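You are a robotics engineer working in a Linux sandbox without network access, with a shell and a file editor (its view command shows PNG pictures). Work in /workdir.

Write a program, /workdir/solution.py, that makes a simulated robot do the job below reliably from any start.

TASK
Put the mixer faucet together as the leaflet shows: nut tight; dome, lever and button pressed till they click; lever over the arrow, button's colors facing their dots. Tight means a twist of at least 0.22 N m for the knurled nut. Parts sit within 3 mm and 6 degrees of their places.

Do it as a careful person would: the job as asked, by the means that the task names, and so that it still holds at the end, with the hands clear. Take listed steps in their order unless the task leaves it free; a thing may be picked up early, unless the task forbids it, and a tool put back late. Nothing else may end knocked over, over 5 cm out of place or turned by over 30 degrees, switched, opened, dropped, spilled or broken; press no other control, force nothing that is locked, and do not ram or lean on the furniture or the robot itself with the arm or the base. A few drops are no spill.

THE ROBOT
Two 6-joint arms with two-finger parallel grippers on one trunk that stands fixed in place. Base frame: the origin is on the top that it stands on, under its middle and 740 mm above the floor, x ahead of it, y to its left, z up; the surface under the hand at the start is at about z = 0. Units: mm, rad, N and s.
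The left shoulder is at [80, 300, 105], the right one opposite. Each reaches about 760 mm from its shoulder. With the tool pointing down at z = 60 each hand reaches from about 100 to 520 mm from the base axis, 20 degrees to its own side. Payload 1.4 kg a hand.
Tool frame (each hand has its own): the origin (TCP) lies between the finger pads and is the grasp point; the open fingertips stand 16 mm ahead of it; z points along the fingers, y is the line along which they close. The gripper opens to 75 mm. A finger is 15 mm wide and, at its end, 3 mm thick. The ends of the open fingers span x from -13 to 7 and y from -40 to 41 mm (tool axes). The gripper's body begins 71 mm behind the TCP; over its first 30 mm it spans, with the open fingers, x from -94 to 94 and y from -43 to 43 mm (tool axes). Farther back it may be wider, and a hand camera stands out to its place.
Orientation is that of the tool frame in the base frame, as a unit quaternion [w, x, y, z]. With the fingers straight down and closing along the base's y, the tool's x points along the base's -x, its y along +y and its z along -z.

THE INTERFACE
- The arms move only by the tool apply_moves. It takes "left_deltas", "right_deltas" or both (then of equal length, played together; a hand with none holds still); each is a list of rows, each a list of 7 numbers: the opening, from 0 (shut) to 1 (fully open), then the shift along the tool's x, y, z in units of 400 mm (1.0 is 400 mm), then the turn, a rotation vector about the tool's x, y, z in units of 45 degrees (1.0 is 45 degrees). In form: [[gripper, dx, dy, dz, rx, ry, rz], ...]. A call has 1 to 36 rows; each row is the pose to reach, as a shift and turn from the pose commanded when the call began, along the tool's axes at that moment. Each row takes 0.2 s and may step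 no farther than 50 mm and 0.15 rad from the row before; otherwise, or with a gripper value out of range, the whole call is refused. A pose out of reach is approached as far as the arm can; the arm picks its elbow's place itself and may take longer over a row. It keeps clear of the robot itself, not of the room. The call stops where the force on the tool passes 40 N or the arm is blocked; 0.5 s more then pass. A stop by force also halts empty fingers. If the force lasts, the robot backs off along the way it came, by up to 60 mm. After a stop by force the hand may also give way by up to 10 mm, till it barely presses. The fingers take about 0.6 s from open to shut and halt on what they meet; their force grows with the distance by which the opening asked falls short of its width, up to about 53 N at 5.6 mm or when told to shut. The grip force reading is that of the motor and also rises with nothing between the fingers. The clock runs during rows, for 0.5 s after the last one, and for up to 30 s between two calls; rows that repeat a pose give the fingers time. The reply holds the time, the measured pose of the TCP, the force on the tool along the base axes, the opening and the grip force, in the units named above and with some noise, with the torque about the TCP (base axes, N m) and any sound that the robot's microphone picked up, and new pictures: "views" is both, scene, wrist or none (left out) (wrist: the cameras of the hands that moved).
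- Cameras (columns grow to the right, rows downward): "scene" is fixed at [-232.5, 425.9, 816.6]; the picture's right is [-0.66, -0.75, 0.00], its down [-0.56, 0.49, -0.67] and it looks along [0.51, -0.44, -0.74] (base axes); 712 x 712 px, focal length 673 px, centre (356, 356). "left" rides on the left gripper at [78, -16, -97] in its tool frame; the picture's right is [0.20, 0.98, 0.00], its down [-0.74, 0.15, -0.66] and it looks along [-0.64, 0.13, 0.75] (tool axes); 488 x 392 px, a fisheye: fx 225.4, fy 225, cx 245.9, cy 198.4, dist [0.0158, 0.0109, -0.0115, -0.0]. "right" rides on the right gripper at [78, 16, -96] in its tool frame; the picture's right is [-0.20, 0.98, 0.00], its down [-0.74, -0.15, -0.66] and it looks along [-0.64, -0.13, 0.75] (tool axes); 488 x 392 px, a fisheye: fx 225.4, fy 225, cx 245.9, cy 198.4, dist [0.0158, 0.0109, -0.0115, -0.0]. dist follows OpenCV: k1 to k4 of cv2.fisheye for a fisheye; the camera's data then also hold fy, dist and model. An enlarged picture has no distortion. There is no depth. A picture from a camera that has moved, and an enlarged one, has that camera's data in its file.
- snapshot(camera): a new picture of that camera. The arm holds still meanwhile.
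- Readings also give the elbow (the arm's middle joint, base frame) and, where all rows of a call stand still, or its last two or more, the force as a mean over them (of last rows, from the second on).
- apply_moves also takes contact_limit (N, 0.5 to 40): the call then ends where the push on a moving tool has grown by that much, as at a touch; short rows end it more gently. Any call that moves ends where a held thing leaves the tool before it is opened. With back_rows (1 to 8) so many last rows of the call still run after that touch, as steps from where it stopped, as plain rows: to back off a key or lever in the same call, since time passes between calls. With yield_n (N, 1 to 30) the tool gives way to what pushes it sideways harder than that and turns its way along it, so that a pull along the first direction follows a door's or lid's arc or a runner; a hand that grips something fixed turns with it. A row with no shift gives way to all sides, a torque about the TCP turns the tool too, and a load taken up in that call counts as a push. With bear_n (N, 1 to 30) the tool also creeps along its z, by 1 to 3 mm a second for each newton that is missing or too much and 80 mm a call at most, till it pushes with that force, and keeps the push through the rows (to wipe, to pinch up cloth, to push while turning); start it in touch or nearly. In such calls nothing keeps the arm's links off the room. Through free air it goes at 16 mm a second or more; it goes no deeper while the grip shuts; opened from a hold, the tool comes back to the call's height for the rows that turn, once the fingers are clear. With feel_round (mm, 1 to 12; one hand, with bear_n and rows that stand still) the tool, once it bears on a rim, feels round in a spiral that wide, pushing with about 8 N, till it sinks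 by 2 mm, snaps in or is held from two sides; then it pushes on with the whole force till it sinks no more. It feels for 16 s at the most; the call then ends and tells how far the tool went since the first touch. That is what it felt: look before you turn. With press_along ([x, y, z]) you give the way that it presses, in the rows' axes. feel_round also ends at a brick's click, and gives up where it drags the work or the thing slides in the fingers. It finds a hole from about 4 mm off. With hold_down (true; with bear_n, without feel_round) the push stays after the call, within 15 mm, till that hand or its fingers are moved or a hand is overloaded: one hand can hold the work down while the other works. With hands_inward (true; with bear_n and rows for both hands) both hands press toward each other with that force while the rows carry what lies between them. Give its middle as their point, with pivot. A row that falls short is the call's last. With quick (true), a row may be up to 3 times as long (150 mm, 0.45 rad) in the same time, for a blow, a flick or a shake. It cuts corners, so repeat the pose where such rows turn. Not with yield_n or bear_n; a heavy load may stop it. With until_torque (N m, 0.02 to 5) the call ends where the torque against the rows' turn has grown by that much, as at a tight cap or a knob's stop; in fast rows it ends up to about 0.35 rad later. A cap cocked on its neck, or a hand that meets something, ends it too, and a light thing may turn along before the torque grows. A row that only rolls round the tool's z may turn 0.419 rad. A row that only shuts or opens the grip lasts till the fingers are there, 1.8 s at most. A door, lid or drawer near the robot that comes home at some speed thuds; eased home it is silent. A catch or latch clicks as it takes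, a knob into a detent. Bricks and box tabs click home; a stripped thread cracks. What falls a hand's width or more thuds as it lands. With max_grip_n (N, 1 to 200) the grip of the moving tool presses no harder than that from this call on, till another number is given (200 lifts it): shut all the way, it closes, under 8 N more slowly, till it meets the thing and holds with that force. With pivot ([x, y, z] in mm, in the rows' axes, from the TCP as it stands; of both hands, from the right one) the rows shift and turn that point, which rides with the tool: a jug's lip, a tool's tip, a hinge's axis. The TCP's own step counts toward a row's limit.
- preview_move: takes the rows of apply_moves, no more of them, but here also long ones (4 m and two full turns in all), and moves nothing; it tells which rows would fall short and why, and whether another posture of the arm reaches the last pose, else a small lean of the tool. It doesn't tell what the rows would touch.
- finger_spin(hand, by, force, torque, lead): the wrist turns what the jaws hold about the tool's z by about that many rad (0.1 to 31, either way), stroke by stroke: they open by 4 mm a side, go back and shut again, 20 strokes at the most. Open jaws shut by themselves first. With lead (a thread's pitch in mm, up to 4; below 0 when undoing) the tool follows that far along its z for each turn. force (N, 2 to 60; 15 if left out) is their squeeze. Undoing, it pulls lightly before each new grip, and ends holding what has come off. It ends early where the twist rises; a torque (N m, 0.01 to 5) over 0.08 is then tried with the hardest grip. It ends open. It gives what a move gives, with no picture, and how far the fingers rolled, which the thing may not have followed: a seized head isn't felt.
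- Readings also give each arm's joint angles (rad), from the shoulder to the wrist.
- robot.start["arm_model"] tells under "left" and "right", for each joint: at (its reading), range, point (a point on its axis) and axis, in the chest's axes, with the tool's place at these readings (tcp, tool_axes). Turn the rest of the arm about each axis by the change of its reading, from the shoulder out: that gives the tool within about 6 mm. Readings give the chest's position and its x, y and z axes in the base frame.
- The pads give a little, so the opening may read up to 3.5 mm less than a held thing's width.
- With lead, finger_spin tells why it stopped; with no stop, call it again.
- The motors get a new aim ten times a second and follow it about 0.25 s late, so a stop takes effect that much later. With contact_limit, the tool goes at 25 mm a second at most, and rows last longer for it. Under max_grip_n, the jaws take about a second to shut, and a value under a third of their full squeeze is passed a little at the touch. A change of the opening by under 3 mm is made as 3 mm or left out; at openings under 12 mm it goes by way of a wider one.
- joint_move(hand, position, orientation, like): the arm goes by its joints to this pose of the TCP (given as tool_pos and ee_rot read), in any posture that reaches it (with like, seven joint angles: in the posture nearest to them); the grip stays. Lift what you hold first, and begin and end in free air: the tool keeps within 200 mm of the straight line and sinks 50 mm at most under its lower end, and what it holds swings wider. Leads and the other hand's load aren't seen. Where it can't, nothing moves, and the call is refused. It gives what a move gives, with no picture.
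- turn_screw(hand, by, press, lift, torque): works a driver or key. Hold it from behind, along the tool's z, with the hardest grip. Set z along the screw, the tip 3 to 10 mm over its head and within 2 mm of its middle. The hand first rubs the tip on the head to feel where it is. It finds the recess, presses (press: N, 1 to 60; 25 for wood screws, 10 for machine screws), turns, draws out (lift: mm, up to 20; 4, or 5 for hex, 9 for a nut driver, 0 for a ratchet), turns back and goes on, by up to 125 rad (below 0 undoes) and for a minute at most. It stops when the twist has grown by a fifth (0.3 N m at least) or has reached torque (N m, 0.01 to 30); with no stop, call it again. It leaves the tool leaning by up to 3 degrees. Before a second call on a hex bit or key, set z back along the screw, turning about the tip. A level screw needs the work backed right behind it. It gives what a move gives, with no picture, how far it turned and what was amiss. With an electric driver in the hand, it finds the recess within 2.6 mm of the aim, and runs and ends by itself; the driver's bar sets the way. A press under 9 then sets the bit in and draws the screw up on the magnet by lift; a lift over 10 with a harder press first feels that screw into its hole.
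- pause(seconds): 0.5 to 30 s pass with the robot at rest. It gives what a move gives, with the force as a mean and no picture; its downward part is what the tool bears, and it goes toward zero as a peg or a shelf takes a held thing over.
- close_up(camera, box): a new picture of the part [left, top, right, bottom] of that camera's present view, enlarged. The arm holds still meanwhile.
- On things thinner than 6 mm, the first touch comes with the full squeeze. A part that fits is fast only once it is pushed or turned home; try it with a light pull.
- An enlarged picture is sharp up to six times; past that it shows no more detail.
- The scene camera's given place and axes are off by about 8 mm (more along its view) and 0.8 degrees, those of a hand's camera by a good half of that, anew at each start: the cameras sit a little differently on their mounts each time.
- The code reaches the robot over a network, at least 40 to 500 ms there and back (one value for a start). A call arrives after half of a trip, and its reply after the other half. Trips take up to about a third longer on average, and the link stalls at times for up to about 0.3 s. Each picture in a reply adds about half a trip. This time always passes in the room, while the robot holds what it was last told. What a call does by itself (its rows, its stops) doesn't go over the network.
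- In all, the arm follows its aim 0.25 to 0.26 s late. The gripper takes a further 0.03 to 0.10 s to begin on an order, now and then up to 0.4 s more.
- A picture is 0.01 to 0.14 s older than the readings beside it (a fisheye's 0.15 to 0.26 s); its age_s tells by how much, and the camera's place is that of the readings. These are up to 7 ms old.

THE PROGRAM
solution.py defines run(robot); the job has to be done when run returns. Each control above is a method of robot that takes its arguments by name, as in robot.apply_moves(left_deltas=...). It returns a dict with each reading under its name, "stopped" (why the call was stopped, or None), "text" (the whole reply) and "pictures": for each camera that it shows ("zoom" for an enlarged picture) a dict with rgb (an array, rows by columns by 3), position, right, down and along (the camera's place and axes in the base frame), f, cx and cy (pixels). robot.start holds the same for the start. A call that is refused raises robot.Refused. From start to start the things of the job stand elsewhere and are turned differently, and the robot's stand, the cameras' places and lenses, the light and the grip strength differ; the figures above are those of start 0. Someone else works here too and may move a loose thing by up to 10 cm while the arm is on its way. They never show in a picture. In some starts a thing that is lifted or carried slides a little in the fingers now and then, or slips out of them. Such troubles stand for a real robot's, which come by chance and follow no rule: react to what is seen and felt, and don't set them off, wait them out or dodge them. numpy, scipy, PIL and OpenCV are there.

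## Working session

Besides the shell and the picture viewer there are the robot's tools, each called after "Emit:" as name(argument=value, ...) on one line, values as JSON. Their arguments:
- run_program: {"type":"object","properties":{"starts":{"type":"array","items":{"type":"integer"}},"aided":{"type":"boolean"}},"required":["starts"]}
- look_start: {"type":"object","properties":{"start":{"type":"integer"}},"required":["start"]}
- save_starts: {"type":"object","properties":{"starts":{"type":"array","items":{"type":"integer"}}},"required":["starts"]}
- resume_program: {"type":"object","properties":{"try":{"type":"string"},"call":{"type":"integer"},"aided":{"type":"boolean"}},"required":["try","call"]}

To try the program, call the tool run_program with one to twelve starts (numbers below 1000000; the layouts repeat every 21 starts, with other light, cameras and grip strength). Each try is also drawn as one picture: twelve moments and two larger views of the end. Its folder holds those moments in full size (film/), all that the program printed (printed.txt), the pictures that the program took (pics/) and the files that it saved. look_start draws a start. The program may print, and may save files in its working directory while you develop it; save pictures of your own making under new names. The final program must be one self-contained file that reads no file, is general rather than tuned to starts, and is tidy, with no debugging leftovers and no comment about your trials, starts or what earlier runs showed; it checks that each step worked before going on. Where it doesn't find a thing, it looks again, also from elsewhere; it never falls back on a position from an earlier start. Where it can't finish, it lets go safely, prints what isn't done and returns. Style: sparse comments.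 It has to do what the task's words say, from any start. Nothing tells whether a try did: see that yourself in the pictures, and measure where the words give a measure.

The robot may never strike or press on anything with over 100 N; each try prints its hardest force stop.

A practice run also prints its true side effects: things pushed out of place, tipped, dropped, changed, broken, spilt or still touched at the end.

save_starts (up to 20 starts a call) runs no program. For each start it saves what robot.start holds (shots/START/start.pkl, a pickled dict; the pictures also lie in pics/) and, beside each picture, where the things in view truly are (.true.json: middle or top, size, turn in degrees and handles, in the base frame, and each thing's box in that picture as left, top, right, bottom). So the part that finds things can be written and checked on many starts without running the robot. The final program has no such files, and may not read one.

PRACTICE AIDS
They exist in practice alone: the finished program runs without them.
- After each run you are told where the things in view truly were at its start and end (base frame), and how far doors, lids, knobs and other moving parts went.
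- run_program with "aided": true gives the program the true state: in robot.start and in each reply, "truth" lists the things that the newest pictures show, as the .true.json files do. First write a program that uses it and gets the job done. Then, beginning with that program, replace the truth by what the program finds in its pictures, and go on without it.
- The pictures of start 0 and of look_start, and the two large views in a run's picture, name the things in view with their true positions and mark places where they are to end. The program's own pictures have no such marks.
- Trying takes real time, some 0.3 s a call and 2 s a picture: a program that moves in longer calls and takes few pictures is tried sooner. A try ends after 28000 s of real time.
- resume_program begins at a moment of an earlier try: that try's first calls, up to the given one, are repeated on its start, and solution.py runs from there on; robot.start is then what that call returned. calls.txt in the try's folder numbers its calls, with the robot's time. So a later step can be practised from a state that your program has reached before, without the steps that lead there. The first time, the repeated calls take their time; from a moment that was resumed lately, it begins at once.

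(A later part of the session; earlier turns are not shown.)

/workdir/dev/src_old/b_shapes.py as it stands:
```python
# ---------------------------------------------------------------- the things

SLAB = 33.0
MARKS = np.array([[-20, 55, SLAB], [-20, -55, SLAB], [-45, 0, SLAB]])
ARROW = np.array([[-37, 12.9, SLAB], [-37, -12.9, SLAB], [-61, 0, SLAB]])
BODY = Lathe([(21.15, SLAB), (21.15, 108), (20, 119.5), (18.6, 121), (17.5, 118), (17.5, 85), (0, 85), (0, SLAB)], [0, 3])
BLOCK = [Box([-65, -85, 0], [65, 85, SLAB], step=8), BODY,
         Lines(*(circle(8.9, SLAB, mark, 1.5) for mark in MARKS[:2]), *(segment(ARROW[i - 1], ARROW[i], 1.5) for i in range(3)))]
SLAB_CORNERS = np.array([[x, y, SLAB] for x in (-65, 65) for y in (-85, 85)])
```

View /workdir/pics/m.png

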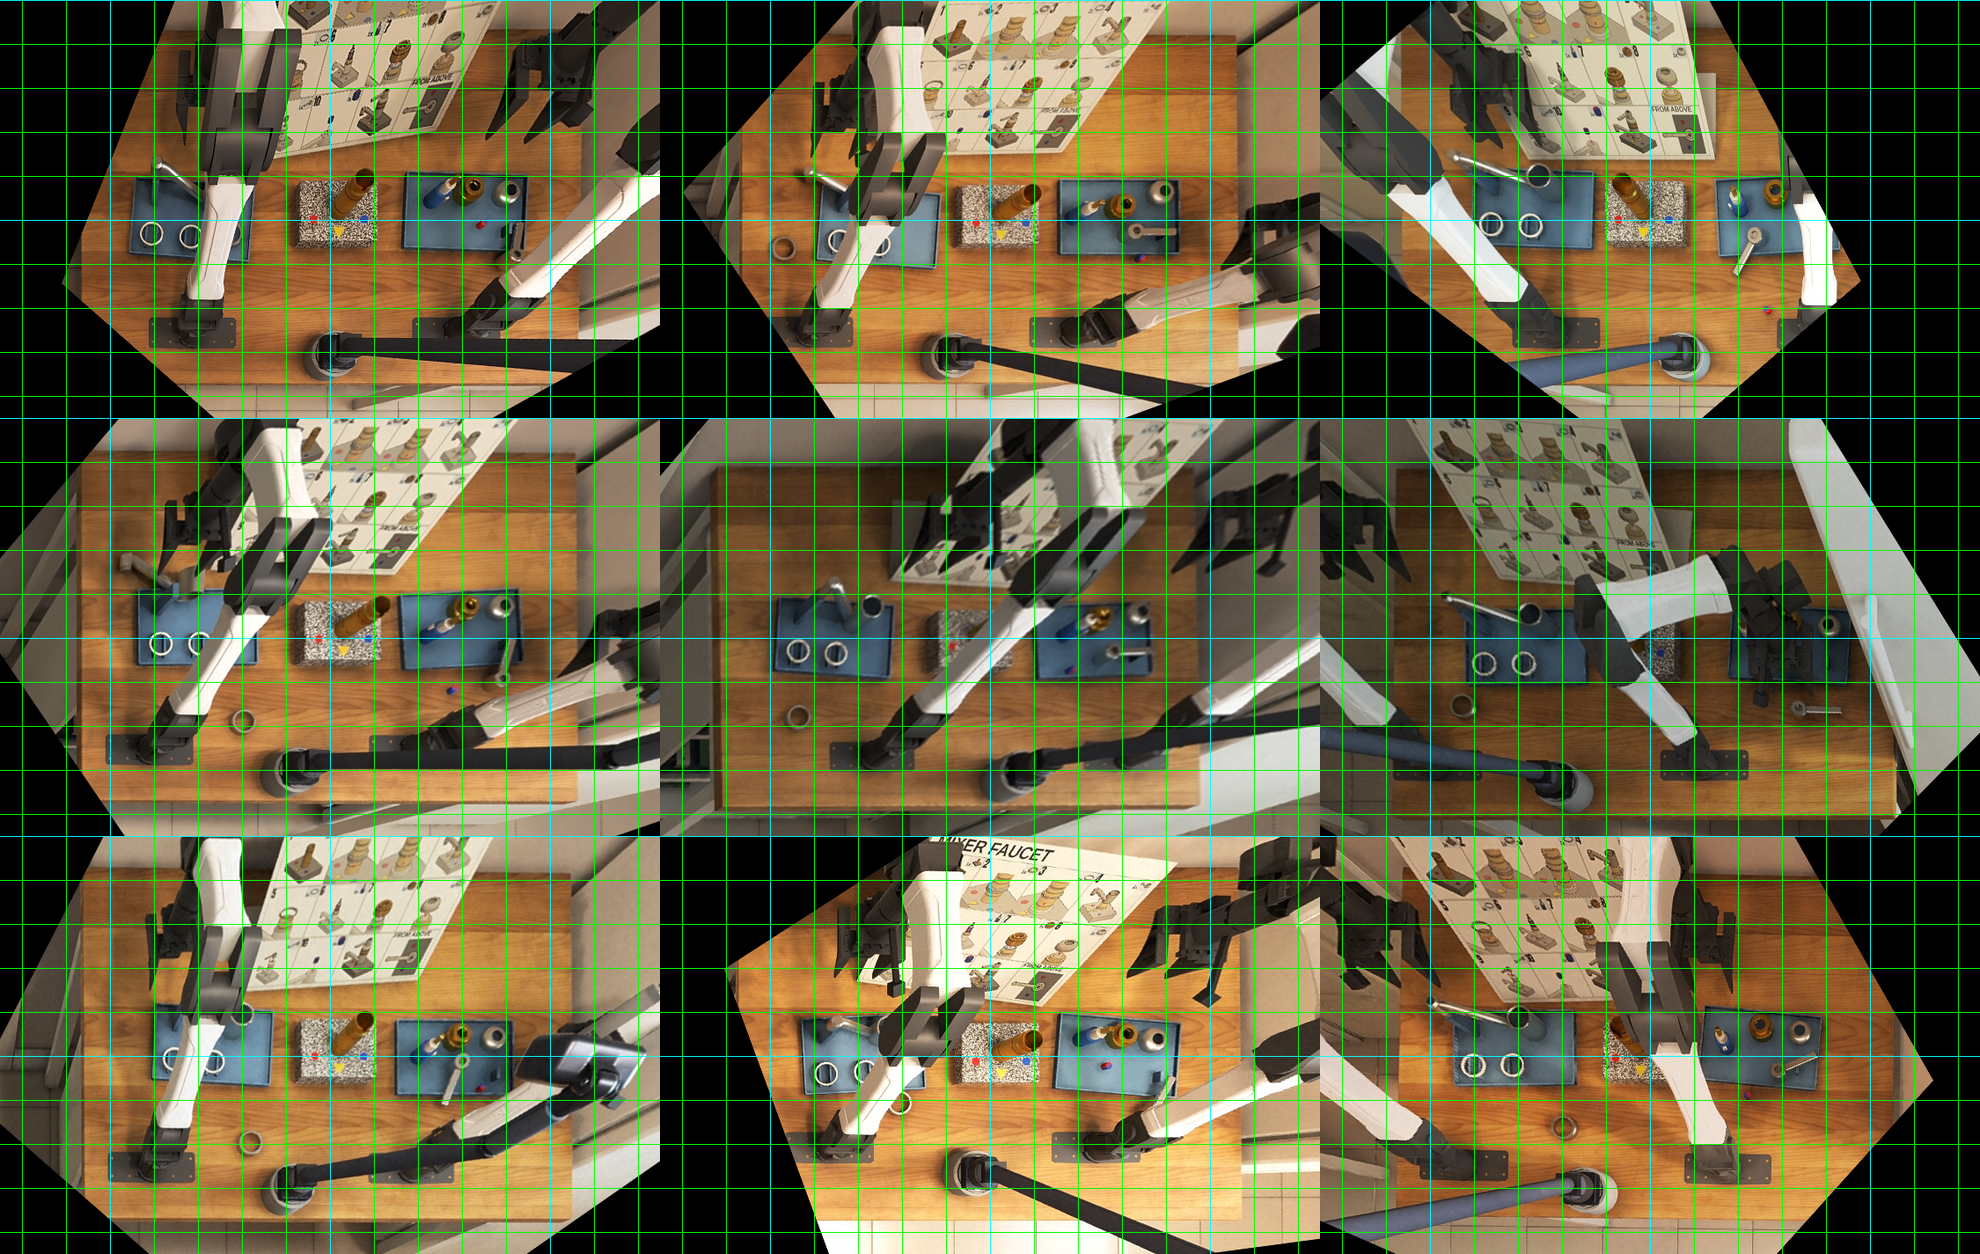

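```bash
cd /workdir; wc -l src/*.py dev/*.py; cat src/a_geometry.py src/b_shapes.py
```

```text
   237 src/a_geometry.py
    86 src/b_shapes.py
   265 src/c_vision.py
   239 src/d_arm.py
   178 src/e_cell.py
   165 src/f_job.py
    70 dev/base.py
    18 dev/blk0.py
     2 dev/build.py
    33 dev/cal1.py
    39 dev/cal2.py
    49 dev/cal3.py
    58 dev/cal4.py
    39 dev/cal5.py
    22 dev/cal6.py
     8 dev/ds.py
     4 dev/ed.py
    26 dev/exp1.py
    18 dev/exp2.py
    65 dev/exp3.py
    27 dev/exp4.py
    44 dev/exp5.py
    45 dev/exp6.py
    11 dev/fr.py
     8 dev/g1.py
    14 dev/g2.py
    13 dev/g3.py
    11 dev/g4.py
     9 dev/g5.py
    23 dev/g6.py
    48 dev/geo.py
    20 dev/h1.py
    10 dev/h2.py
    81 dev/harness.py
    44 dev/kin.py
    20 dev/kin0.py
    16 dev/lay.py
    17 dev/p1.py
     6 dev/p2.py
     8 dev/p3.py
    10 dev/p4.py
    11 dev/p5.py
    11 dev/p6.py
  1170 dev/sol.py
   541 dev/sol_old.py
    95 dev/vis.py
    26 dev/x1.py
    17 dev/x2.py
    47 dev/x3.py
  4024 total
"""Assembles the mixer faucet. Units: mm, rad, N. Poses are 4x4 matrices."""
import itertools

import cv2
import numpy as np
from scipy.optimize import least_squares
from scipy.spatial.transform import Rotation

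rad = np.radians
norm = np.linalg.norm
inv = np.linalg.inv
UP = np.array([0.0, 0.0, 1.0])


class Trouble(Exception):
    """A step did not work."""


# ---------------------------------------------------------------- geometry

def pose(R, p):
    T = np.zeros(np.broadcast_shapes(np.shape(R)[:-2], np.shape(p)[:-1]) + (4, 4))
    T[..., :3, :3], T[..., :3, 3], T[..., 3, 3] = R, p, 1
    return T


def vector(*parts):
    return np.stack(np.broadcast_arrays(*parts), -1).astype(float)


def shift(x, y, z):
    return pose(np.eye(3), vector(x, y, z))


def turn(x, y, z):
    v = vector(x, y, z)
    return pose(Rotation.from_rotvec(v.reshape(-1, 3)).as_matrix().reshape(v.shape + (3,)), 0)


def twist(x):
    return shift(*x[3:6]) @ turn(*x[:3])


def at(T, P):
    """Points moved by a pose, or by each of a stack of poses."""
    origin = T[..., :3, 3]
    return np.asarray(P) @ T[..., :3, :3].swapaxes(-1, -2) + (origin[..., None, :] if np.ndim(P) > 1 else origin)


def rotvec(T):
    return Rotation.from_matrix(T[..., :3, :3].reshape(-1, 3, 3)).as_rotvec().reshape(T.shape[:-2] + (3,))


def unit(v):
    return np.asarray(v, float) / np.maximum(norm(v, axis=-1, keepdims=True), 1e-12)


def wrap(a):
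    return (a + np.pi) % (2 * np.pi) - np.pi


def heading(T):
    return np.arctan2(T[..., 1, 0], T[..., 0, 0])


def tilt(T):
    return np.arccos(np.clip(T[..., 2, 2], -1, 1))


def about(point, T):
    return shift(*point) @ T @ shift(*-np.asarray(point))


def level(T):
    return shift(T[0, 3], T[1, 3], 0) @ turn(0, 0, heading(T))


def raised(T, z):
    return shift(0, 0, z) @ T


def between(A, B, step=30.0, angle=0.1):
    """Poses along the straight way from A to B, without A."""
    D = inv(A) @ B
    v = rotvec(D)
    n = int(max(norm(D[:3, 3]) / step, norm(v) / angle)) + 1
    return A @ twist(np.outer(np.r_[v, D[:3, 3]], np.arange(1, n + 1) / n))


def leaning(azimuth, lean):
    """Tool axes with level jaws, the fingers leaning from straight down toward the azimuth."""
    return turn(0, 0, azimuth) @ turn(0, np.pi - lean, 0)


def circle(r, z, centre=(0, 0), step=2.0):
    a = np.linspace(0, 2 * np.pi, max(20, int(2 * np.pi * r / step)), endpoint=False)
    return (np.c_[centre[0] + r * np.cos(a), centre[1] + r * np.sin(a), z + 0 * a],
            np.c_[-np.sin(a), np.cos(a), 0 * a])


def segment(a, b, step=2.0):
    a, b = np.array(a, float), np.array(b, float)
    n = max(1, int(norm(b - a) / step))
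    return a + (b - a) * ((np.arange(n) + 0.5) / n)[:, None], np.tile(unit(b - a), (n, 1))


def join(curves):
    curves = [(np.zeros((0, 3)), np.zeros((0, 3)))] + list(curves)
    return np.vstack([c[0] for c in curves]), np.vstack([c[1] for c in curves])


class Lathe:
    """A turned solid. The outline runs up the outside and down the inside; rims index its sharp corners."""

    def __init__(self, outline, rims=(), frame=np.eye(4), step=2.0):
        self.outline, self.rims, self.frame, self.step = np.array(outline, float), rims, frame, step
        self.inward = inv(frame)
        self.circles = [circle(r, z, step=step) for r, z in self.outline]
        self.low = self.outline[:, 1].min() - 10
        width, height = ((self.outline.max(0) - [0, self.low] + 10) * 5).astype(int)
        solid = np.zeros((height, width), np.uint8)
        cv2.fillPoly(solid, [np.round((self.outline - [0, self.low]) * 5).astype(np.int32)], 1)
        inner = np.maximum(cv2.distanceTransform(solid, cv2.DIST_L2, 5) - 1, 0)
        self.field = (cv2.distanceTransform(1 - solid, cv2.DIST_L2, 5) - inner) / 5

    def distance(self, P):
        Q = at(self.inward, P)
        r, z = np.hypot(Q[..., 0], Q[..., 1]) * 5, (Q[..., 2] - self.low) * 5
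        i, j = np.clip(z, 0, self.field.shape[0] - 1), np.minimum(r, self.field.shape[1] - 1)
        return self.field[(i + 0.5).astype(int), (j + 0.5).astype(int)] + np.hypot(z - i, r - j) / 5

    def edges(self, eye):
        e = at(self.inward, eye)
        sides = np.roll(self.outline, -1, 0) - self.outline
        curves = []
        for i, ((r, z), (dr, dz), (P, t)) in enumerate(zip(self.outline, sides, self.circles)):
            if r > 0 and self.rims:
                out = P[:, :2] @ e[:2] / r - r
                before, after = (side[1] * out > side[0] * (e[2] - z) for side in (sides[i - 1], sides[i]))
                convex = sides[i - 1, 0] * dz > sides[i - 1, 1] * dr
                keep = before | after if i in self.rims else (before != after) & convex
                curves.append((P[keep], t[keep]))
            c = (r + (e[2] - z) * dr / dz) / max(np.hypot(e[0], e[1]), 1e-6) if dz > 0.5 else 1
            if abs(c) < 1:
                for a in np.arctan2(e[1], e[0]) + np.arccos(c) * np.array([1, -1]):
                    u = np.array([np.cos(a), np.sin(a)])
                    curves.append(segment([*(r * u), z], [*((r + dr) * u), z + dz], self.step))
        P, t = join(curves)
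        return at(self.frame, P), t @ self.frame[:3, :3].T


class Box:
    def __init__(self, low, high, frame=np.eye(4), step=2.0):
        self.middle, self.half = np.add(high, low) / 2, np.subtract(high, low) / 2
        self.inward = inv(frame)
        corners = [np.where([i & 1, i & 2, i & 4], high, low) for i in range(8)]
        P, t = join(segment(corners[i], corners[i | b], step) for i in range(8) for b in (1, 2, 4) if not i & b)
        self.lines = at(frame, P), t @ frame[:3, :3].T

    def distance(self, P):
        d = abs(at(self.inward, P) - self.middle) - self.half
        return norm(np.maximum(d, 0), axis=-1) + np.minimum(d.max(-1), 0)

    def edges(self, eye):
        return self.lines


class Lines:
    """Edges with no solid behind them."""

    def __init__(self, *curves):
        self.lines = join(curves)

    def distance(self, P):
        return np.full(P.shape[:-1], 1e3)

    def edges(self, eye):
        return self.lines


def rod(r, a, b):
    """A round bar between two points (x, z)."""
    way = np.subtract(b, a)
    return Lathe([(r, 0), (r, norm(way)), (0, norm(way)), (0, 0)], [], shift(a[0], 0, a[1]) @ turn(0, np.arctan2(*way), 0))


class Shape:
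    """A solid made of pieces."""

    def __init__(self, *pieces):
        self.pieces, self.sketches = pieces, {}
        points = np.vstack([p.edges(eye)[0] for p in pieces for eye in np.r_[np.eye(3), -np.eye(3)] * 400])
        self.skin = points[np.unique(points // 7, axis=0, return_index=True)[1]]
        self.middle, self.half = (points.max(0) + points.min(0)) / 2, np.ptp(points, axis=0) / 2

    def distance(self, P, reach):
        """Signed distances; exact only within reach."""
        x, y, z = np.moveaxis(abs(P - self.middle) - self.half, -1, 0)
        d = np.maximum(np.maximum(x, y), z)
        near = d < reach
        if near.any():
            P = P[near]
            d[near] = np.min([piece.distance(P) for piece in self.pieces], axis=0)
        return d

    def gap(self, T, points, radii):
        """The least distance from each set of balls to the shape in pose T, up to 30 mm."""
        inward, radii = inv(T), np.broadcast_to(radii, points.shape[-2])
        probes = points[..., ::6, :]
        near = ((abs(at(inward, probes) - self.middle) - self.half).max(-1) < 130).any(-1)
        gaps = np.full(near.shape, 30.0)
        if near.any():
            inward = np.broadcast_to(inward, near.shape + (4, 4))[near]
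            gaps[near] = (self.distance(at(inward, points[near]), radii + 30) - radii).min(-1).clip(None, 30)
        return gaps

    def hides(self, P, eye):
        rays = P[:, None] + unit(eye - P)[:, None] * np.cumsum(np.linspace(0.5, 5, 45))[:, None]
        return self.distance(rays, 1).min(1) < -0.25

    def edges(self, eye):
        P, t = join(piece.edges(eye) for piece in self.pieces)
        seen = ~self.hides(P, eye)
        return P[seen], t[seen]

    def sketch(self, eyes, count):
        """For each eye, a few edge points and their directions."""
        ways = unit(eyes - self.middle)
        cells = np.round(np.arctan2(ways[:, 1], ways[:, 0]) / rad(15)) % 24 + 24 * np.round(np.arccos(ways[:, 2]) / rad(12))
        cells, index = np.unique(cells, return_inverse=True)
        for cell in set(cells) - set(self.sketches):
            way = (turn(0, 0, rad(15) * (cell % 24)) @ turn(0, rad(12) * (cell // 24), 0))[:3, 2]
            edges = np.array(self.edges(self.middle + 250 * way), np.float32)
            self.sketches[cell] = edges[:, (np.arange(96) * 0.618034 % 1 * edges.shape[1]).astype(int)]
        return np.stack([self.sketches[cell][:, :count] for cell in cells], 1)[:, index]


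# ---------------------------------------------------------------- the things
# The world frame is the block's: its origin lies on the table under the faucet, and the arrow points along -x.
# A part's origin is at its foot, and its lug, handle or tube points along -x.

SLAB, FLOOR = 33.0, 4.0
MARKS = np.array([[-20, 55, SLAB], [-20, -55, SLAB], [-45, 0, SLAB]])
ARROW = np.array([[-37, 12.9, SLAB], [-37, -12.9, SLAB], [-61, 0, SLAB]])
SLAB_CORNERS = np.array([[x, y, SLAB] for x in (-65, 65) for y in (-85, 85)])
BLOCK = Shape(Box([-65, -85, 0], [65, 85, SLAB], step=8),
              Lathe([(21.15, SLAB), (21.15, 108), (20, 119.5), (18.6, 121), (17.5, 118), (17.5, 85), (0, 85), (0, SLAB)], [0, 3]),
              Lines(*(circle(8.9, SLAB, mark, 1.5) for mark in MARKS[:2]), *(segment(ARROW[i - 1], ARROW[i], 1.5) for i in range(3))))

FOOT = Shape(Lathe([(29, 0), (29, 6), (26.5, 10), (21.8, 10), (21.8, 0)], [0, 2, 3, 4]))
GLIDE = Shape(Lathe([(26.05, 0), (26.05, 2.5), (21.85, 2.5), (21.85, 0)], range(4)))
SPOUT = Shape(Lathe([(26.5, 0), (26.5, 50), (21.8, 50), (21.8, 0)], range(4)),
              rod(9.45, (-28, 20.6), (-105, 82.7)), rod(9.45, (-105, 82.7), (-124, 95.9)),
              Lathe([(12.45, 71.7), (12.45, 102.8), (8.45, 107.2), (0, 107.2), (0, 71.7)], range(3), shift(-131.7, 0, 0)))
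CARTRIDGE = Shape(Lathe([(17.45, 0), (17.45, 36.3), (11, 36.3), (11, 52.8), (9.5, 54.5), (0, 54.5), (0, 0)], range(4)),
                  Box([-4.4, -4.4, 54], [4.4, 4.4, 75.1]), Box([-21, -3.75, 27.6], [-17, 3.75, 35.3], step=0.8))
NUT = Shape(Lathe([(26.6, 0), (26.6, 20), (20.1, 20), (20.1, 26.9), (11.8, 26.9), (11.8, 15), (20, 15), (20, 0)], range(5)))
DOME = Shape(Lathe([(27, 0), (27, 8.5), (25.5, 12), (23.4, 15), (20, 17), (12.7, 18), (12.7, 15.5), (20, 10), (20, 0)], [0, 5]))
LEVER = Shape(Lathe([(17, 0), (17, 28.4), (15.5, 30.5), (8.45, 30.5), (8.45, 23), (0, 23), (0, 0)], range(5)),
              Box([-91.6, -7.4, 20.6], [-15, 7.4, 26]))
BUTTON = Shape(Lathe([(7.5, 0), (7.5, 12), (6.6, 12.9), (0, 12.9), (0, 0)], [0, 1], step=1))

RIM = [Box([-85, -135, 0], [-81, 135, 10], step=6), Box([81, -135, 0], [85, 135, 10], step=6),
       Box([-85, -135, 0], [85, -131, 10], step=6), Box([-85, 131, 0], [85, 135, 10], step=6)]
RING_RESTS = [Box([-70, y - 2, FLOOR], [-14, y + 2, 13]) for y in (-12, 12, 76, 100)] + [Box([27, 80.5, FLOOR], [57, 93.5, 74])]
LEVER_REST = [Box([-53, -94.5, FLOOR], [-31, -86.5, 23])]
TRAYS = [Shape(*RIM, *RING_RESTS), Shape(*RIM, *LEVER_REST)]

LEAFLET_ZONE = Shape(Box([0, -340, -40], [150, 340, 310], shift(105, 0, 0) @ turn(0, rad(27), 0), step=30))
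MAST = Shape(Lathe([(70, 0), (70, 600), (0, 600), (0, 0)], [0, 1], step=30))
PLINTH = Shape(Lathe([(38, 0), (38, 50), (50, 60), (50, 100), (0, 100), (0, 0)], [0, 3], step=30))
UPPER_ARM = Shape(Box([-38, -45, -35], [38, 45, 300], step=30))
FOREARM = Shape(Box([-45, -45, -40], [290, 45, 105], step=30))
HAND = Shape(Box([-100, -65, -260], [105, 65, 16], step=30))


class Thing:
    def __init__(self, name, shape, place=None):
        self.name, self.shape, self.pose = name, shape, place

    def points(self):
        return at(self.pose, self.shape.skin)

    def middle(self):
        return at(self.pose, self.shape.middle)

    def hides(self, P, eye):
        inward = inv(self.pose)
        return self.shape.hides(at(inward, P), at(inward, eye))


class Part(Thing):
    """Its foot meets the faucet at the height entry and ends at seat; the fingers stop short of that by drop.

    Grips are heights of the fingertips over the foot, the best first. Slopes are the part's tilts at rest.
    """

    def __init__(self, name, shape, width, grips, entry, seat, drop=0, keyed=False, slopes=(0,)):
        super().__init__(name, shape)
        self.width, self.grips, self.entry, self.seat, self.drop = width, grips, entry, seat, drop
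        self.keyed, self.slopes = keyed, slopes

    def core(self, T):
        """Points of the part in this pose, without the far end of its handle or tube."""
        return at(T, self.shape.skin[self.shape.skin[:, 0] > -65])

    def resting(self, x, y, yaw, floor, attitude):
        """Poses in which the part's lowest point lies on a floor."""
        return shift(x, y, floor - at(attitude, self.shape.skin)[..., 2].min(-1)) @ turn(0, 0, yaw) @ attitude


def kit():
    return [Part("foot ring", FOOT, 57, (0,), 121, 33, drop=10),
            Part("lower glide ring", GLIDE, 51, (-4, -0.5), 121, 43, drop=10),
            Part("spout", SPOUT, 52, (14, 27, 36), 121, 45.5, keyed=True, slopes=(-32, 0)),
            Part("upper glide ring", GLIDE, 51, (-4, -0.5), 121, 95.5, drop=7),
            Part("cartridge", CARTRIDGE, 22, (41,), 121, 85, keyed=True),
            Part("nut", NUT, 53, (4,), 128, 103, drop=4),
            Part("dome", DOME, 53, (0.5,), 138, 123, drop=3),
            Part("lever", LEVER, 34, (7,), 161, 141, keyed=True, slopes=(-15, 0)),
            Part("button", BUTTON, 15, (5,), 171.5, 165, drop=3, keyed=True)]
```

```bash
cd /workdir; cat src/c_vision.py
```

```text
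# ---------------------------------------------------------------- pictures

def camera_pose(picture):
    axes = np.c_[picture["right"], picture["down"], picture["along"]]
    return pose(Rotation.from_matrix(axes).as_matrix(), picture["position"])


class View:
    """An undistorted picture with its camera's pose."""

    def __init__(self, picture, camera):
        self.rgb, self.f, self.camera = picture["rgb"], picture["f"], camera
        self.centre = np.array([picture["cx"], picture["cy"]]) - 0.5
        gain = 110 / max(self.rgb.mean(), 30)
        self.smooth = cv2.GaussianBlur(10 * np.sqrt(self.rgb.astype(np.float32) * np.float32(gain) + 8), (0, 0), 1.0)
        self.free = np.ones(self.rgb.shape[:2], np.float32)
        self.edge_maps = {}

    @property
    def eye(self):
        return self.camera[:3, 3]

    def pixel(self, P):
        C = at(inv(self.camera), P)
        return C[..., :2] / np.maximum(C[..., 2:], 1e-3) * self.f + self.centre

    def zoom(self, point):
        """Pixels per mm."""
        return self.f / norm(point - self.eye)

    def slopes(self, P, pivot, ways):
        """How far the points' pixels move along these ways with a turn about the pivot and a shift."""
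        C = at(inv(self.camera), P)
        g = (np.c_[ways, -(ways * C[:, :2]).sum(1) / C[:, 2]] * self.f / C[:, 2:]) @ self.camera[:3, :3].T
        return np.c_[np.cross(P - pivot, g), g]

    def on_plane(self, uv, z):
        way = vector(*np.moveaxis((uv - self.centre) / self.f, -1, 0), 1) @ self.camera[:3, :3].T
        return self.eye + way * (z - self.eye[2]) / np.minimum(way[..., 2:], -1e-3)

    def sample(self, image, uv, border=cv2.BORDER_REPLICATE):
        grid = np.clip(uv, -9, 9999).astype(np.float32).reshape(len(uv), -1, 2)
        values = cv2.remap(image, grid, None, cv2.INTER_LINEAR, borderMode=border)
        return values.reshape(uv.shape[:-1] + image.shape[2:])

    def colours(self, P):
        return self.sample(self.rgb, self.pixel(P)).astype(float)

    def shows(self, P):
        return self.sample(self.free, self.pixel(P), cv2.BORDER_CONSTANT) > 0.99

    def blank(self, P):
        """Leaves out the outline of these points."""
        cv2.fillConvexPoly(self.free, cv2.convexHull(np.clip(self.pixel(P), -20000, 20000).astype(np.int32)), 0)

    def outline(self, shape, T, screens):
        """The shape's edges that this view should show, and their share of all."""
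        P, t = shape.edges(at(inv(T), self.eye))
        seen = np.ones(len(P), bool)
        for screen in screens:
            seen &= ~screen.hides(at(T, P), self.eye)
        seen &= self.shows(at(T, P))
        return P[seen], t[seen], seen.mean()

    def find_edges(self, P, t, reach):
        """Searches across each edge: gives its normals, offsets (px) and weights."""
        uv = self.pixel(P)
        way = unit(self.pixel(P + 0.01 * t) - uv)
        normal = np.c_[-way[:, 1], way[:, 0]]
        k = np.arange(-int(reach) - 2, int(reach) + 3)
        spots = uv[:, None] + normal[:, None] * k[:, None]
        profile = sum(self.sample(self.smooth, spots + s * way[:, None]) for s in (-2, 0, 2)) / 3
        g = norm(profile[:, 2:] - profile[:, :-2], axis=-1) / 2
        a, b, c, k = g[:, :-2], g[:, 1:-1], g[:, 2:], k[2:-2]
        peak = (b >= a) & (b > c) & (b > 0.8)
        best = (peak * np.sqrt(b) * np.exp(-(k / reach) ** 2)).argmax(1)
        pick = np.arange(len(P)), best
        offset = k[best] + 0.5 * (a - c)[pick] / np.minimum((a - 2 * b + c)[pick], -1e-6)
        weight = peak[pick] * np.minimum(b[pick] / 3, 1)
        return normal, np.where(weight > 0, offset, 0), weight

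    def edge_map(self, slack):
        """For eight directions, how clearly an edge runs that way within so many pixels."""
        if slack not in self.edge_maps:
            gx, gy = (cv2.Sobel(self.smooth, -1, *order, scale=1 / 8) for order in ((1, 0), (0, 1)))
            doubled = (gy * gy - gx * gx).sum(-1) - 2j * (gx * gy).sum(-1)
            strength = np.clip((np.sqrt(abs(doubled)) - 0.6) / 3, 0, 1) * self.free
            disc = cv2.getStructuringElement(cv2.MORPH_ELLIPSE, (2 * (slack // 2) + 1,) * 2)
            maps = np.array([cv2.GaussianBlur(cv2.dilate(np.float32(strength * np.cos(np.angle(doubled) / 2 - a) ** 12), disc),
                                              (0, 0), 0.3 + slack / 3) for a in np.arange(8) * np.pi / 8])
            maps = np.where(self.free > 0, maps - 0.7 * np.roll(maps, 4, 0), 0.1)
            self.edge_maps[slack] = np.pad(maps, ((0, 0), (1, 1), (1, 1)), constant_values=0.1).astype(np.float32)
        return self.edge_maps[slack]

    def rate(self, shape, poses, slack, count=96):
        """How well the picture's edges bear out each pose, to within slack mm."""
        C = (inv(self.camera) @ poses).astype(np.float32)
        R, origin = C[:, :3, :3], C[:, None, :3, 3]
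        P, t = shape.sketch(-(origin @ R)[:, 0], count) @ R.swapaxes(1, 2)
        P += origin
        flat = P[..., :2] / np.maximum(P[..., 2:], 1)
        way = t[..., :2] - flat * t[..., 2:]
        maps = self.edge_map(int(np.clip(slack * self.zoom(poses[len(poses) // 2, :3, 3]), 1, 24)))
        u, v = np.moveaxis(np.clip(flat * np.float32(self.f) + np.float32(self.centre + 1.5), 0, len(maps[0]) - 1).astype(int), -1, 0)
        return maps[np.rint(np.arctan2(way[..., 1], way[..., 0]) * np.float32(8 / np.pi)).astype(int) % 8, v, u].mean(1)

    def solve(self, T, P, uv, firmness=0.0):
        """The pose, near T, that puts the points P on the pixels uv; also their misses."""
        x = np.zeros(6)
        prior = firmness * np.diag(1 / np.repeat([0.07, 15], 3) ** 2) + 1e-9 * np.eye(6)
        for scale in (30, 10, 4, 2, 1, 0.7, 0.5, 0.5):
            W = at(T, P)
            miss = uv - self.pixel(W)
            J = np.vstack([self.slopes(W, W.mean(0), np.tile(axis, (len(P), 1))) for axis in np.eye(2)])
            w = np.tile(1 / (1 + (norm(miss, axis=1) / scale) ** 2), 2) if len(P) > 8 else np.ones(len(J))
            step = np.linalg.solve((J.T * w) @ J + prior, (J.T * w) @ miss.T.ravel() - prior @ x)
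            x, T = x + step, about(W.mean(0), twist(step)) @ T
        return T, uv - self.pixel(at(T, P))


def fit(views, shape, T, doubt, reaches=(2, 1.5, 1, 0.7, 0.5), screens=()):
    """Draws a shape's edges onto those in the views. Doubt: how far off T's turns and shifts may be. Gives pose and score."""
    prior, moved = np.diag(10 / np.square(doubt)), np.zeros(6)
    for i, reach in enumerate(reaches):
        if i % 3 == 0:
            outlines = [(view, *view.outline(shape, T, screens)) for view in views]
            outlines = [(view, P, t) for view, P, t, share in outlines if len(P) > 12 and share > 0.15]
            if not outlines:
                return T, 0.0
        rows = []
        for view, P, t in outlines:
            pixels = max(reach * view.zoom(T[:3, 3]), 2)
            normal, offset, weight = view.find_edges(at(T, P), t @ T[:3, :3].T, pixels)
            rows.append((view.slopes(at(T, P), T[:3, 3], normal), offset, weight, np.full(len(P), pixels)))
        J, offset, weight, pixels = map(np.concatenate, zip(*rows))
        step = np.zeros(6)
        for sharpness in (1, 2, 3):
            w = weight / (1 + ((offset - J @ step) * sharpness / pixels) ** 2) ** 2
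            step = np.linalg.solve((J.T * w) @ J + prior, (J.T * w) @ offset - prior @ moved)
        moved, T = moved + step, about(T[:3, 3], twist(step)) @ T
    return T, float(np.mean(weight * np.exp(-2 * ((offset - J @ step) / pixels) ** 2)))


def refine(views, shape, guesses, doubt, slacks=(3, 1.5, 0.8), screens=()):
    """Searches round the guessed poses, ever more finely, and fits the best. Gives pose and score."""
    dice, poses = np.random.default_rng(0), np.reshape(guesses, (-1, 4, 4))
    for i, slack in enumerate(slacks):
        steps = twist((dice.normal(size=(3000, 6)) * doubt * 0.4 ** i).T)
        steps[:len(poses)] = np.eye(4)
        poses = poses[np.arange(3000) % len(poses)]
        pivots = shift(*at(poses, shape.middle).T)
        poses = pivots @ steps @ inv(pivots) @ poses
        poses = poses[np.argsort(-sum(view.rate(shape, poses, slack) for view in views))[:40]]
    return max((fit(views, shape, T, doubt, screens=screens) for T in poses[[0, 2, 6]]), key=lambda result: result[1])


def spot_block(view):
    """The block's pose from its two dots and its arrow, or None."""
    hue, sat, val = cv2.split(cv2.cvtColor(cv2.GaussianBlur(view.rgb, (0, 0), 0.8), cv2.COLOR_RGB2HSV))
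    hues = ((hue < 8) | (hue > 168), (hue > 100) & (hue < 132), (hue > 16) & (hue < 36))
    islands = [[], [], []]
    for colour, found in zip(hues, islands):
        for floor in (120, 170):
            _, _, stats, middles = cv2.connectedComponentsWithStats(np.uint8(colour & (sat > floor) & (val > 40)))
            for stat, uv in zip(stats[1:], middles[1:]):
                if stat[4] < 12:
                    continue
                p, *near = view.on_plane(uv + [[0, 0], [1, 0], [0, 1]], SLAB)
                area = stat[4] * norm(np.cross(*(near - p)))
                if 100 < area < 600 and stat[4] > 0.3 * stat[2] * stat[3] and norm(p) < 800:
                    found.append((uv, p))
    best, least = None, 0.25
    for marks in itertools.product(*islands):
        red, blue, arrow = (complex(*p[:2]) for _, p in marks)
        scale = (red - blue) / complex(*(MARKS[0] - MARKS[1])[:2])
        miss = abs(arrow - (red + blue) / 2 - scale * (MARKS[2, 0] - MARKS[0, 0])) / 60 + abs(abs(scale) - 1) / 2
        if miss < least:
            origin = (red + blue) / 2 - scale * MARKS[0, 0]
            best, least = (shift(origin.real, origin.imag, 0) @ turn(0, 0, np.angle(scale)), marks), miss
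    return None if best is None else view.solve(best[0], MARKS, np.array([uv for uv, _ in best[1]]), 1.0)[0]


class Granite:
    """A map of the block's speckled top, made from this run's pictures; it gives the block's pose exactly."""
    SCALE = 2.5
    GRID = np.stack(np.meshgrid(np.arange(-80, 80, 1 / SCALE), np.arange(-100, 100, 1 / SCALE), [SLAB],
                                indexing="ij"), -1)[:, :, 0]

    def __init__(self, views, poses):
        self.map, self.known = self.flatten(views[0], poses[0])
        pairs = [self.pairs(v, T, 24) for v, T in zip(views, poses)]
        usable = [(v, T, p) for v, T, p in zip(views, poses, pairs) if len(p[0]) > 25]
        if len(usable) < 4:
            raise Trouble("the block is not seen well enough")
        dots = np.array([self.dot(views[0], poses[0], mark) for mark in MARKS[:2]])

        def warp(P, h):
            Q = np.c_[P[:, :2], np.ones(len(P))] @ (np.eye(3) + np.r_[h, 0].reshape(3, 3) * [[1, 1, 50]] / [[1], [1], [50]]).T
            return np.c_[Q[:, :2] / Q[:, 2:], P[:, 2]]

        def misses(h):
            return np.concatenate([v.solve(T, warp(P, h), uv)[1].ravel() for v, T, (P, uv) in usable]
                                  + [3 * (warp(dots, h) - MARKS[:2]).ravel()])

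        h = least_squares(misses, np.zeros(8), loss="soft_l1", f_scale=0.3, max_nfev=8).x
        flats = [self.flatten(v, v.solve(T, warp(P, h), uv)[0]) for v, T, (P, uv) in usable]
        self.known = np.sum([ok for _, ok in flats], 0) > 0
        self.map = np.ma.median(np.ma.array([f for f, _ in flats], mask=[~ok for _, ok in flats]), 0).filled(0).astype(np.float32)

    def dot(self, view, T, mark):
        colour = view.colours(at(T, self.GRID))
        away = norm(self.GRID - mark, axis=-1)
        tint = colour[..., 0] - colour[..., 2]
        inner, outer = np.median(tint[away < 5]), np.median(tint[(away > 11) & (away < 14)])
        return self.GRID[((tint - outer) / (inner - outer) > 0.5) & (away < 12)].mean(0)

    def flatten(self, view, T):
        way = unit(at(inv(T), view.eye) - self.GRID)
        along = np.clip(-(self.GRID * way)[..., :2].sum(-1) / np.maximum((way[..., :2] ** 2).sum(-1), 1e-6), 0, 95 / way[..., 2])
        clear = norm((self.GRID + along[..., None] * way)[..., :2], axis=-1) > 24
        ok = clear & view.shows(at(T, self.GRID)) & (abs(self.GRID[..., :2]) < [63, 83]).all(-1)
        flat = view.sample(view.rgb.astype(np.float32).mean(-1), view.pixel(at(T, self.GRID)))
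        mean = cv2.GaussianBlur(flat, (0, 0), 8)
        return (flat - mean) / (mean + 10), ok

    def pairs(self, view, T, reach, half=13):
        """Map points and the pixels at which the view shows them."""
        flat, ok = self.flatten(view, T)
        usable = cv2.erode(np.uint8(ok & self.known), np.ones((2 * half + 1,) * 2, np.uint8))
        edge, points, moved = half + reach, [], []
        for i, j in itertools.product(*(range(edge, n - edge, 18) for n in flat.shape)):
            if not usable[i, j]:
                continue
            c = cv2.matchTemplate(flat[i - edge:i + edge + 1, j - edge:j + edge + 1],
                                  self.map[i - half:i + half + 1, j - half:j + half + 1], cv2.TM_CCOEFF_NORMED)
            a, b = np.unravel_index(c.argmax(), c.shape)
            if c[a, b] > 0.65 and 0 < min(a, b) and max(a, b) < 2 * reach:
                fine = [0.5 * (u - w) / min(u - 2 * v + w, -1e-6) for u, v, w in (c[a - 1:a + 2, b], c[a, b - 1:b + 2])]
                points.append(self.GRID[i, j])
                moved.append(self.GRID[i, j] + np.r_[np.add([a, b], fine) - reach, 0] / self.SCALE)
        return np.reshape(points, (-1, 3)), view.pixel(at(T, np.reshape(moved, (-1, 3))))

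    def track(self, view, T=np.eye(4)):
        """The block's pose, or None."""
        for reach in (28, 6):
            P, uv = self.pairs(view, T, reach)
            if len(P) < 20:
                return None
            T, miss = view.solve(T, P, uv)
        good = P[norm(miss, axis=1) < 0.7]
        return T if len(good) >= 20 and np.linalg.eigvalsh(np.cov(good[:, :2].T))[0] > 40 else None


def colour_turn(views, T):
    """The button's pose, turned so that its red half lies toward its +y."""
    angles = rad(np.arange(0, 360, 3))
    spots = np.concatenate([vector(r * np.cos(angles), r * np.sin(angles), 12.9) for r in (3, 4, 5)])
    for _ in range(2):
        colours = np.mean([view.colours(at(T, spots)) for view in views], 0)
        tint = (colours[:, 0] - colours[:, 2]) / (colours[:, 0] + colours[:, 2] + 20)
        red = np.clip((tint - np.mean(np.percentile(tint, [20, 80]))) * 8, -1, 1) @ spots
        T = T @ turn(0, 0, np.arctan2(red[1], red[0]) - np.pi / 2)
    return T
```

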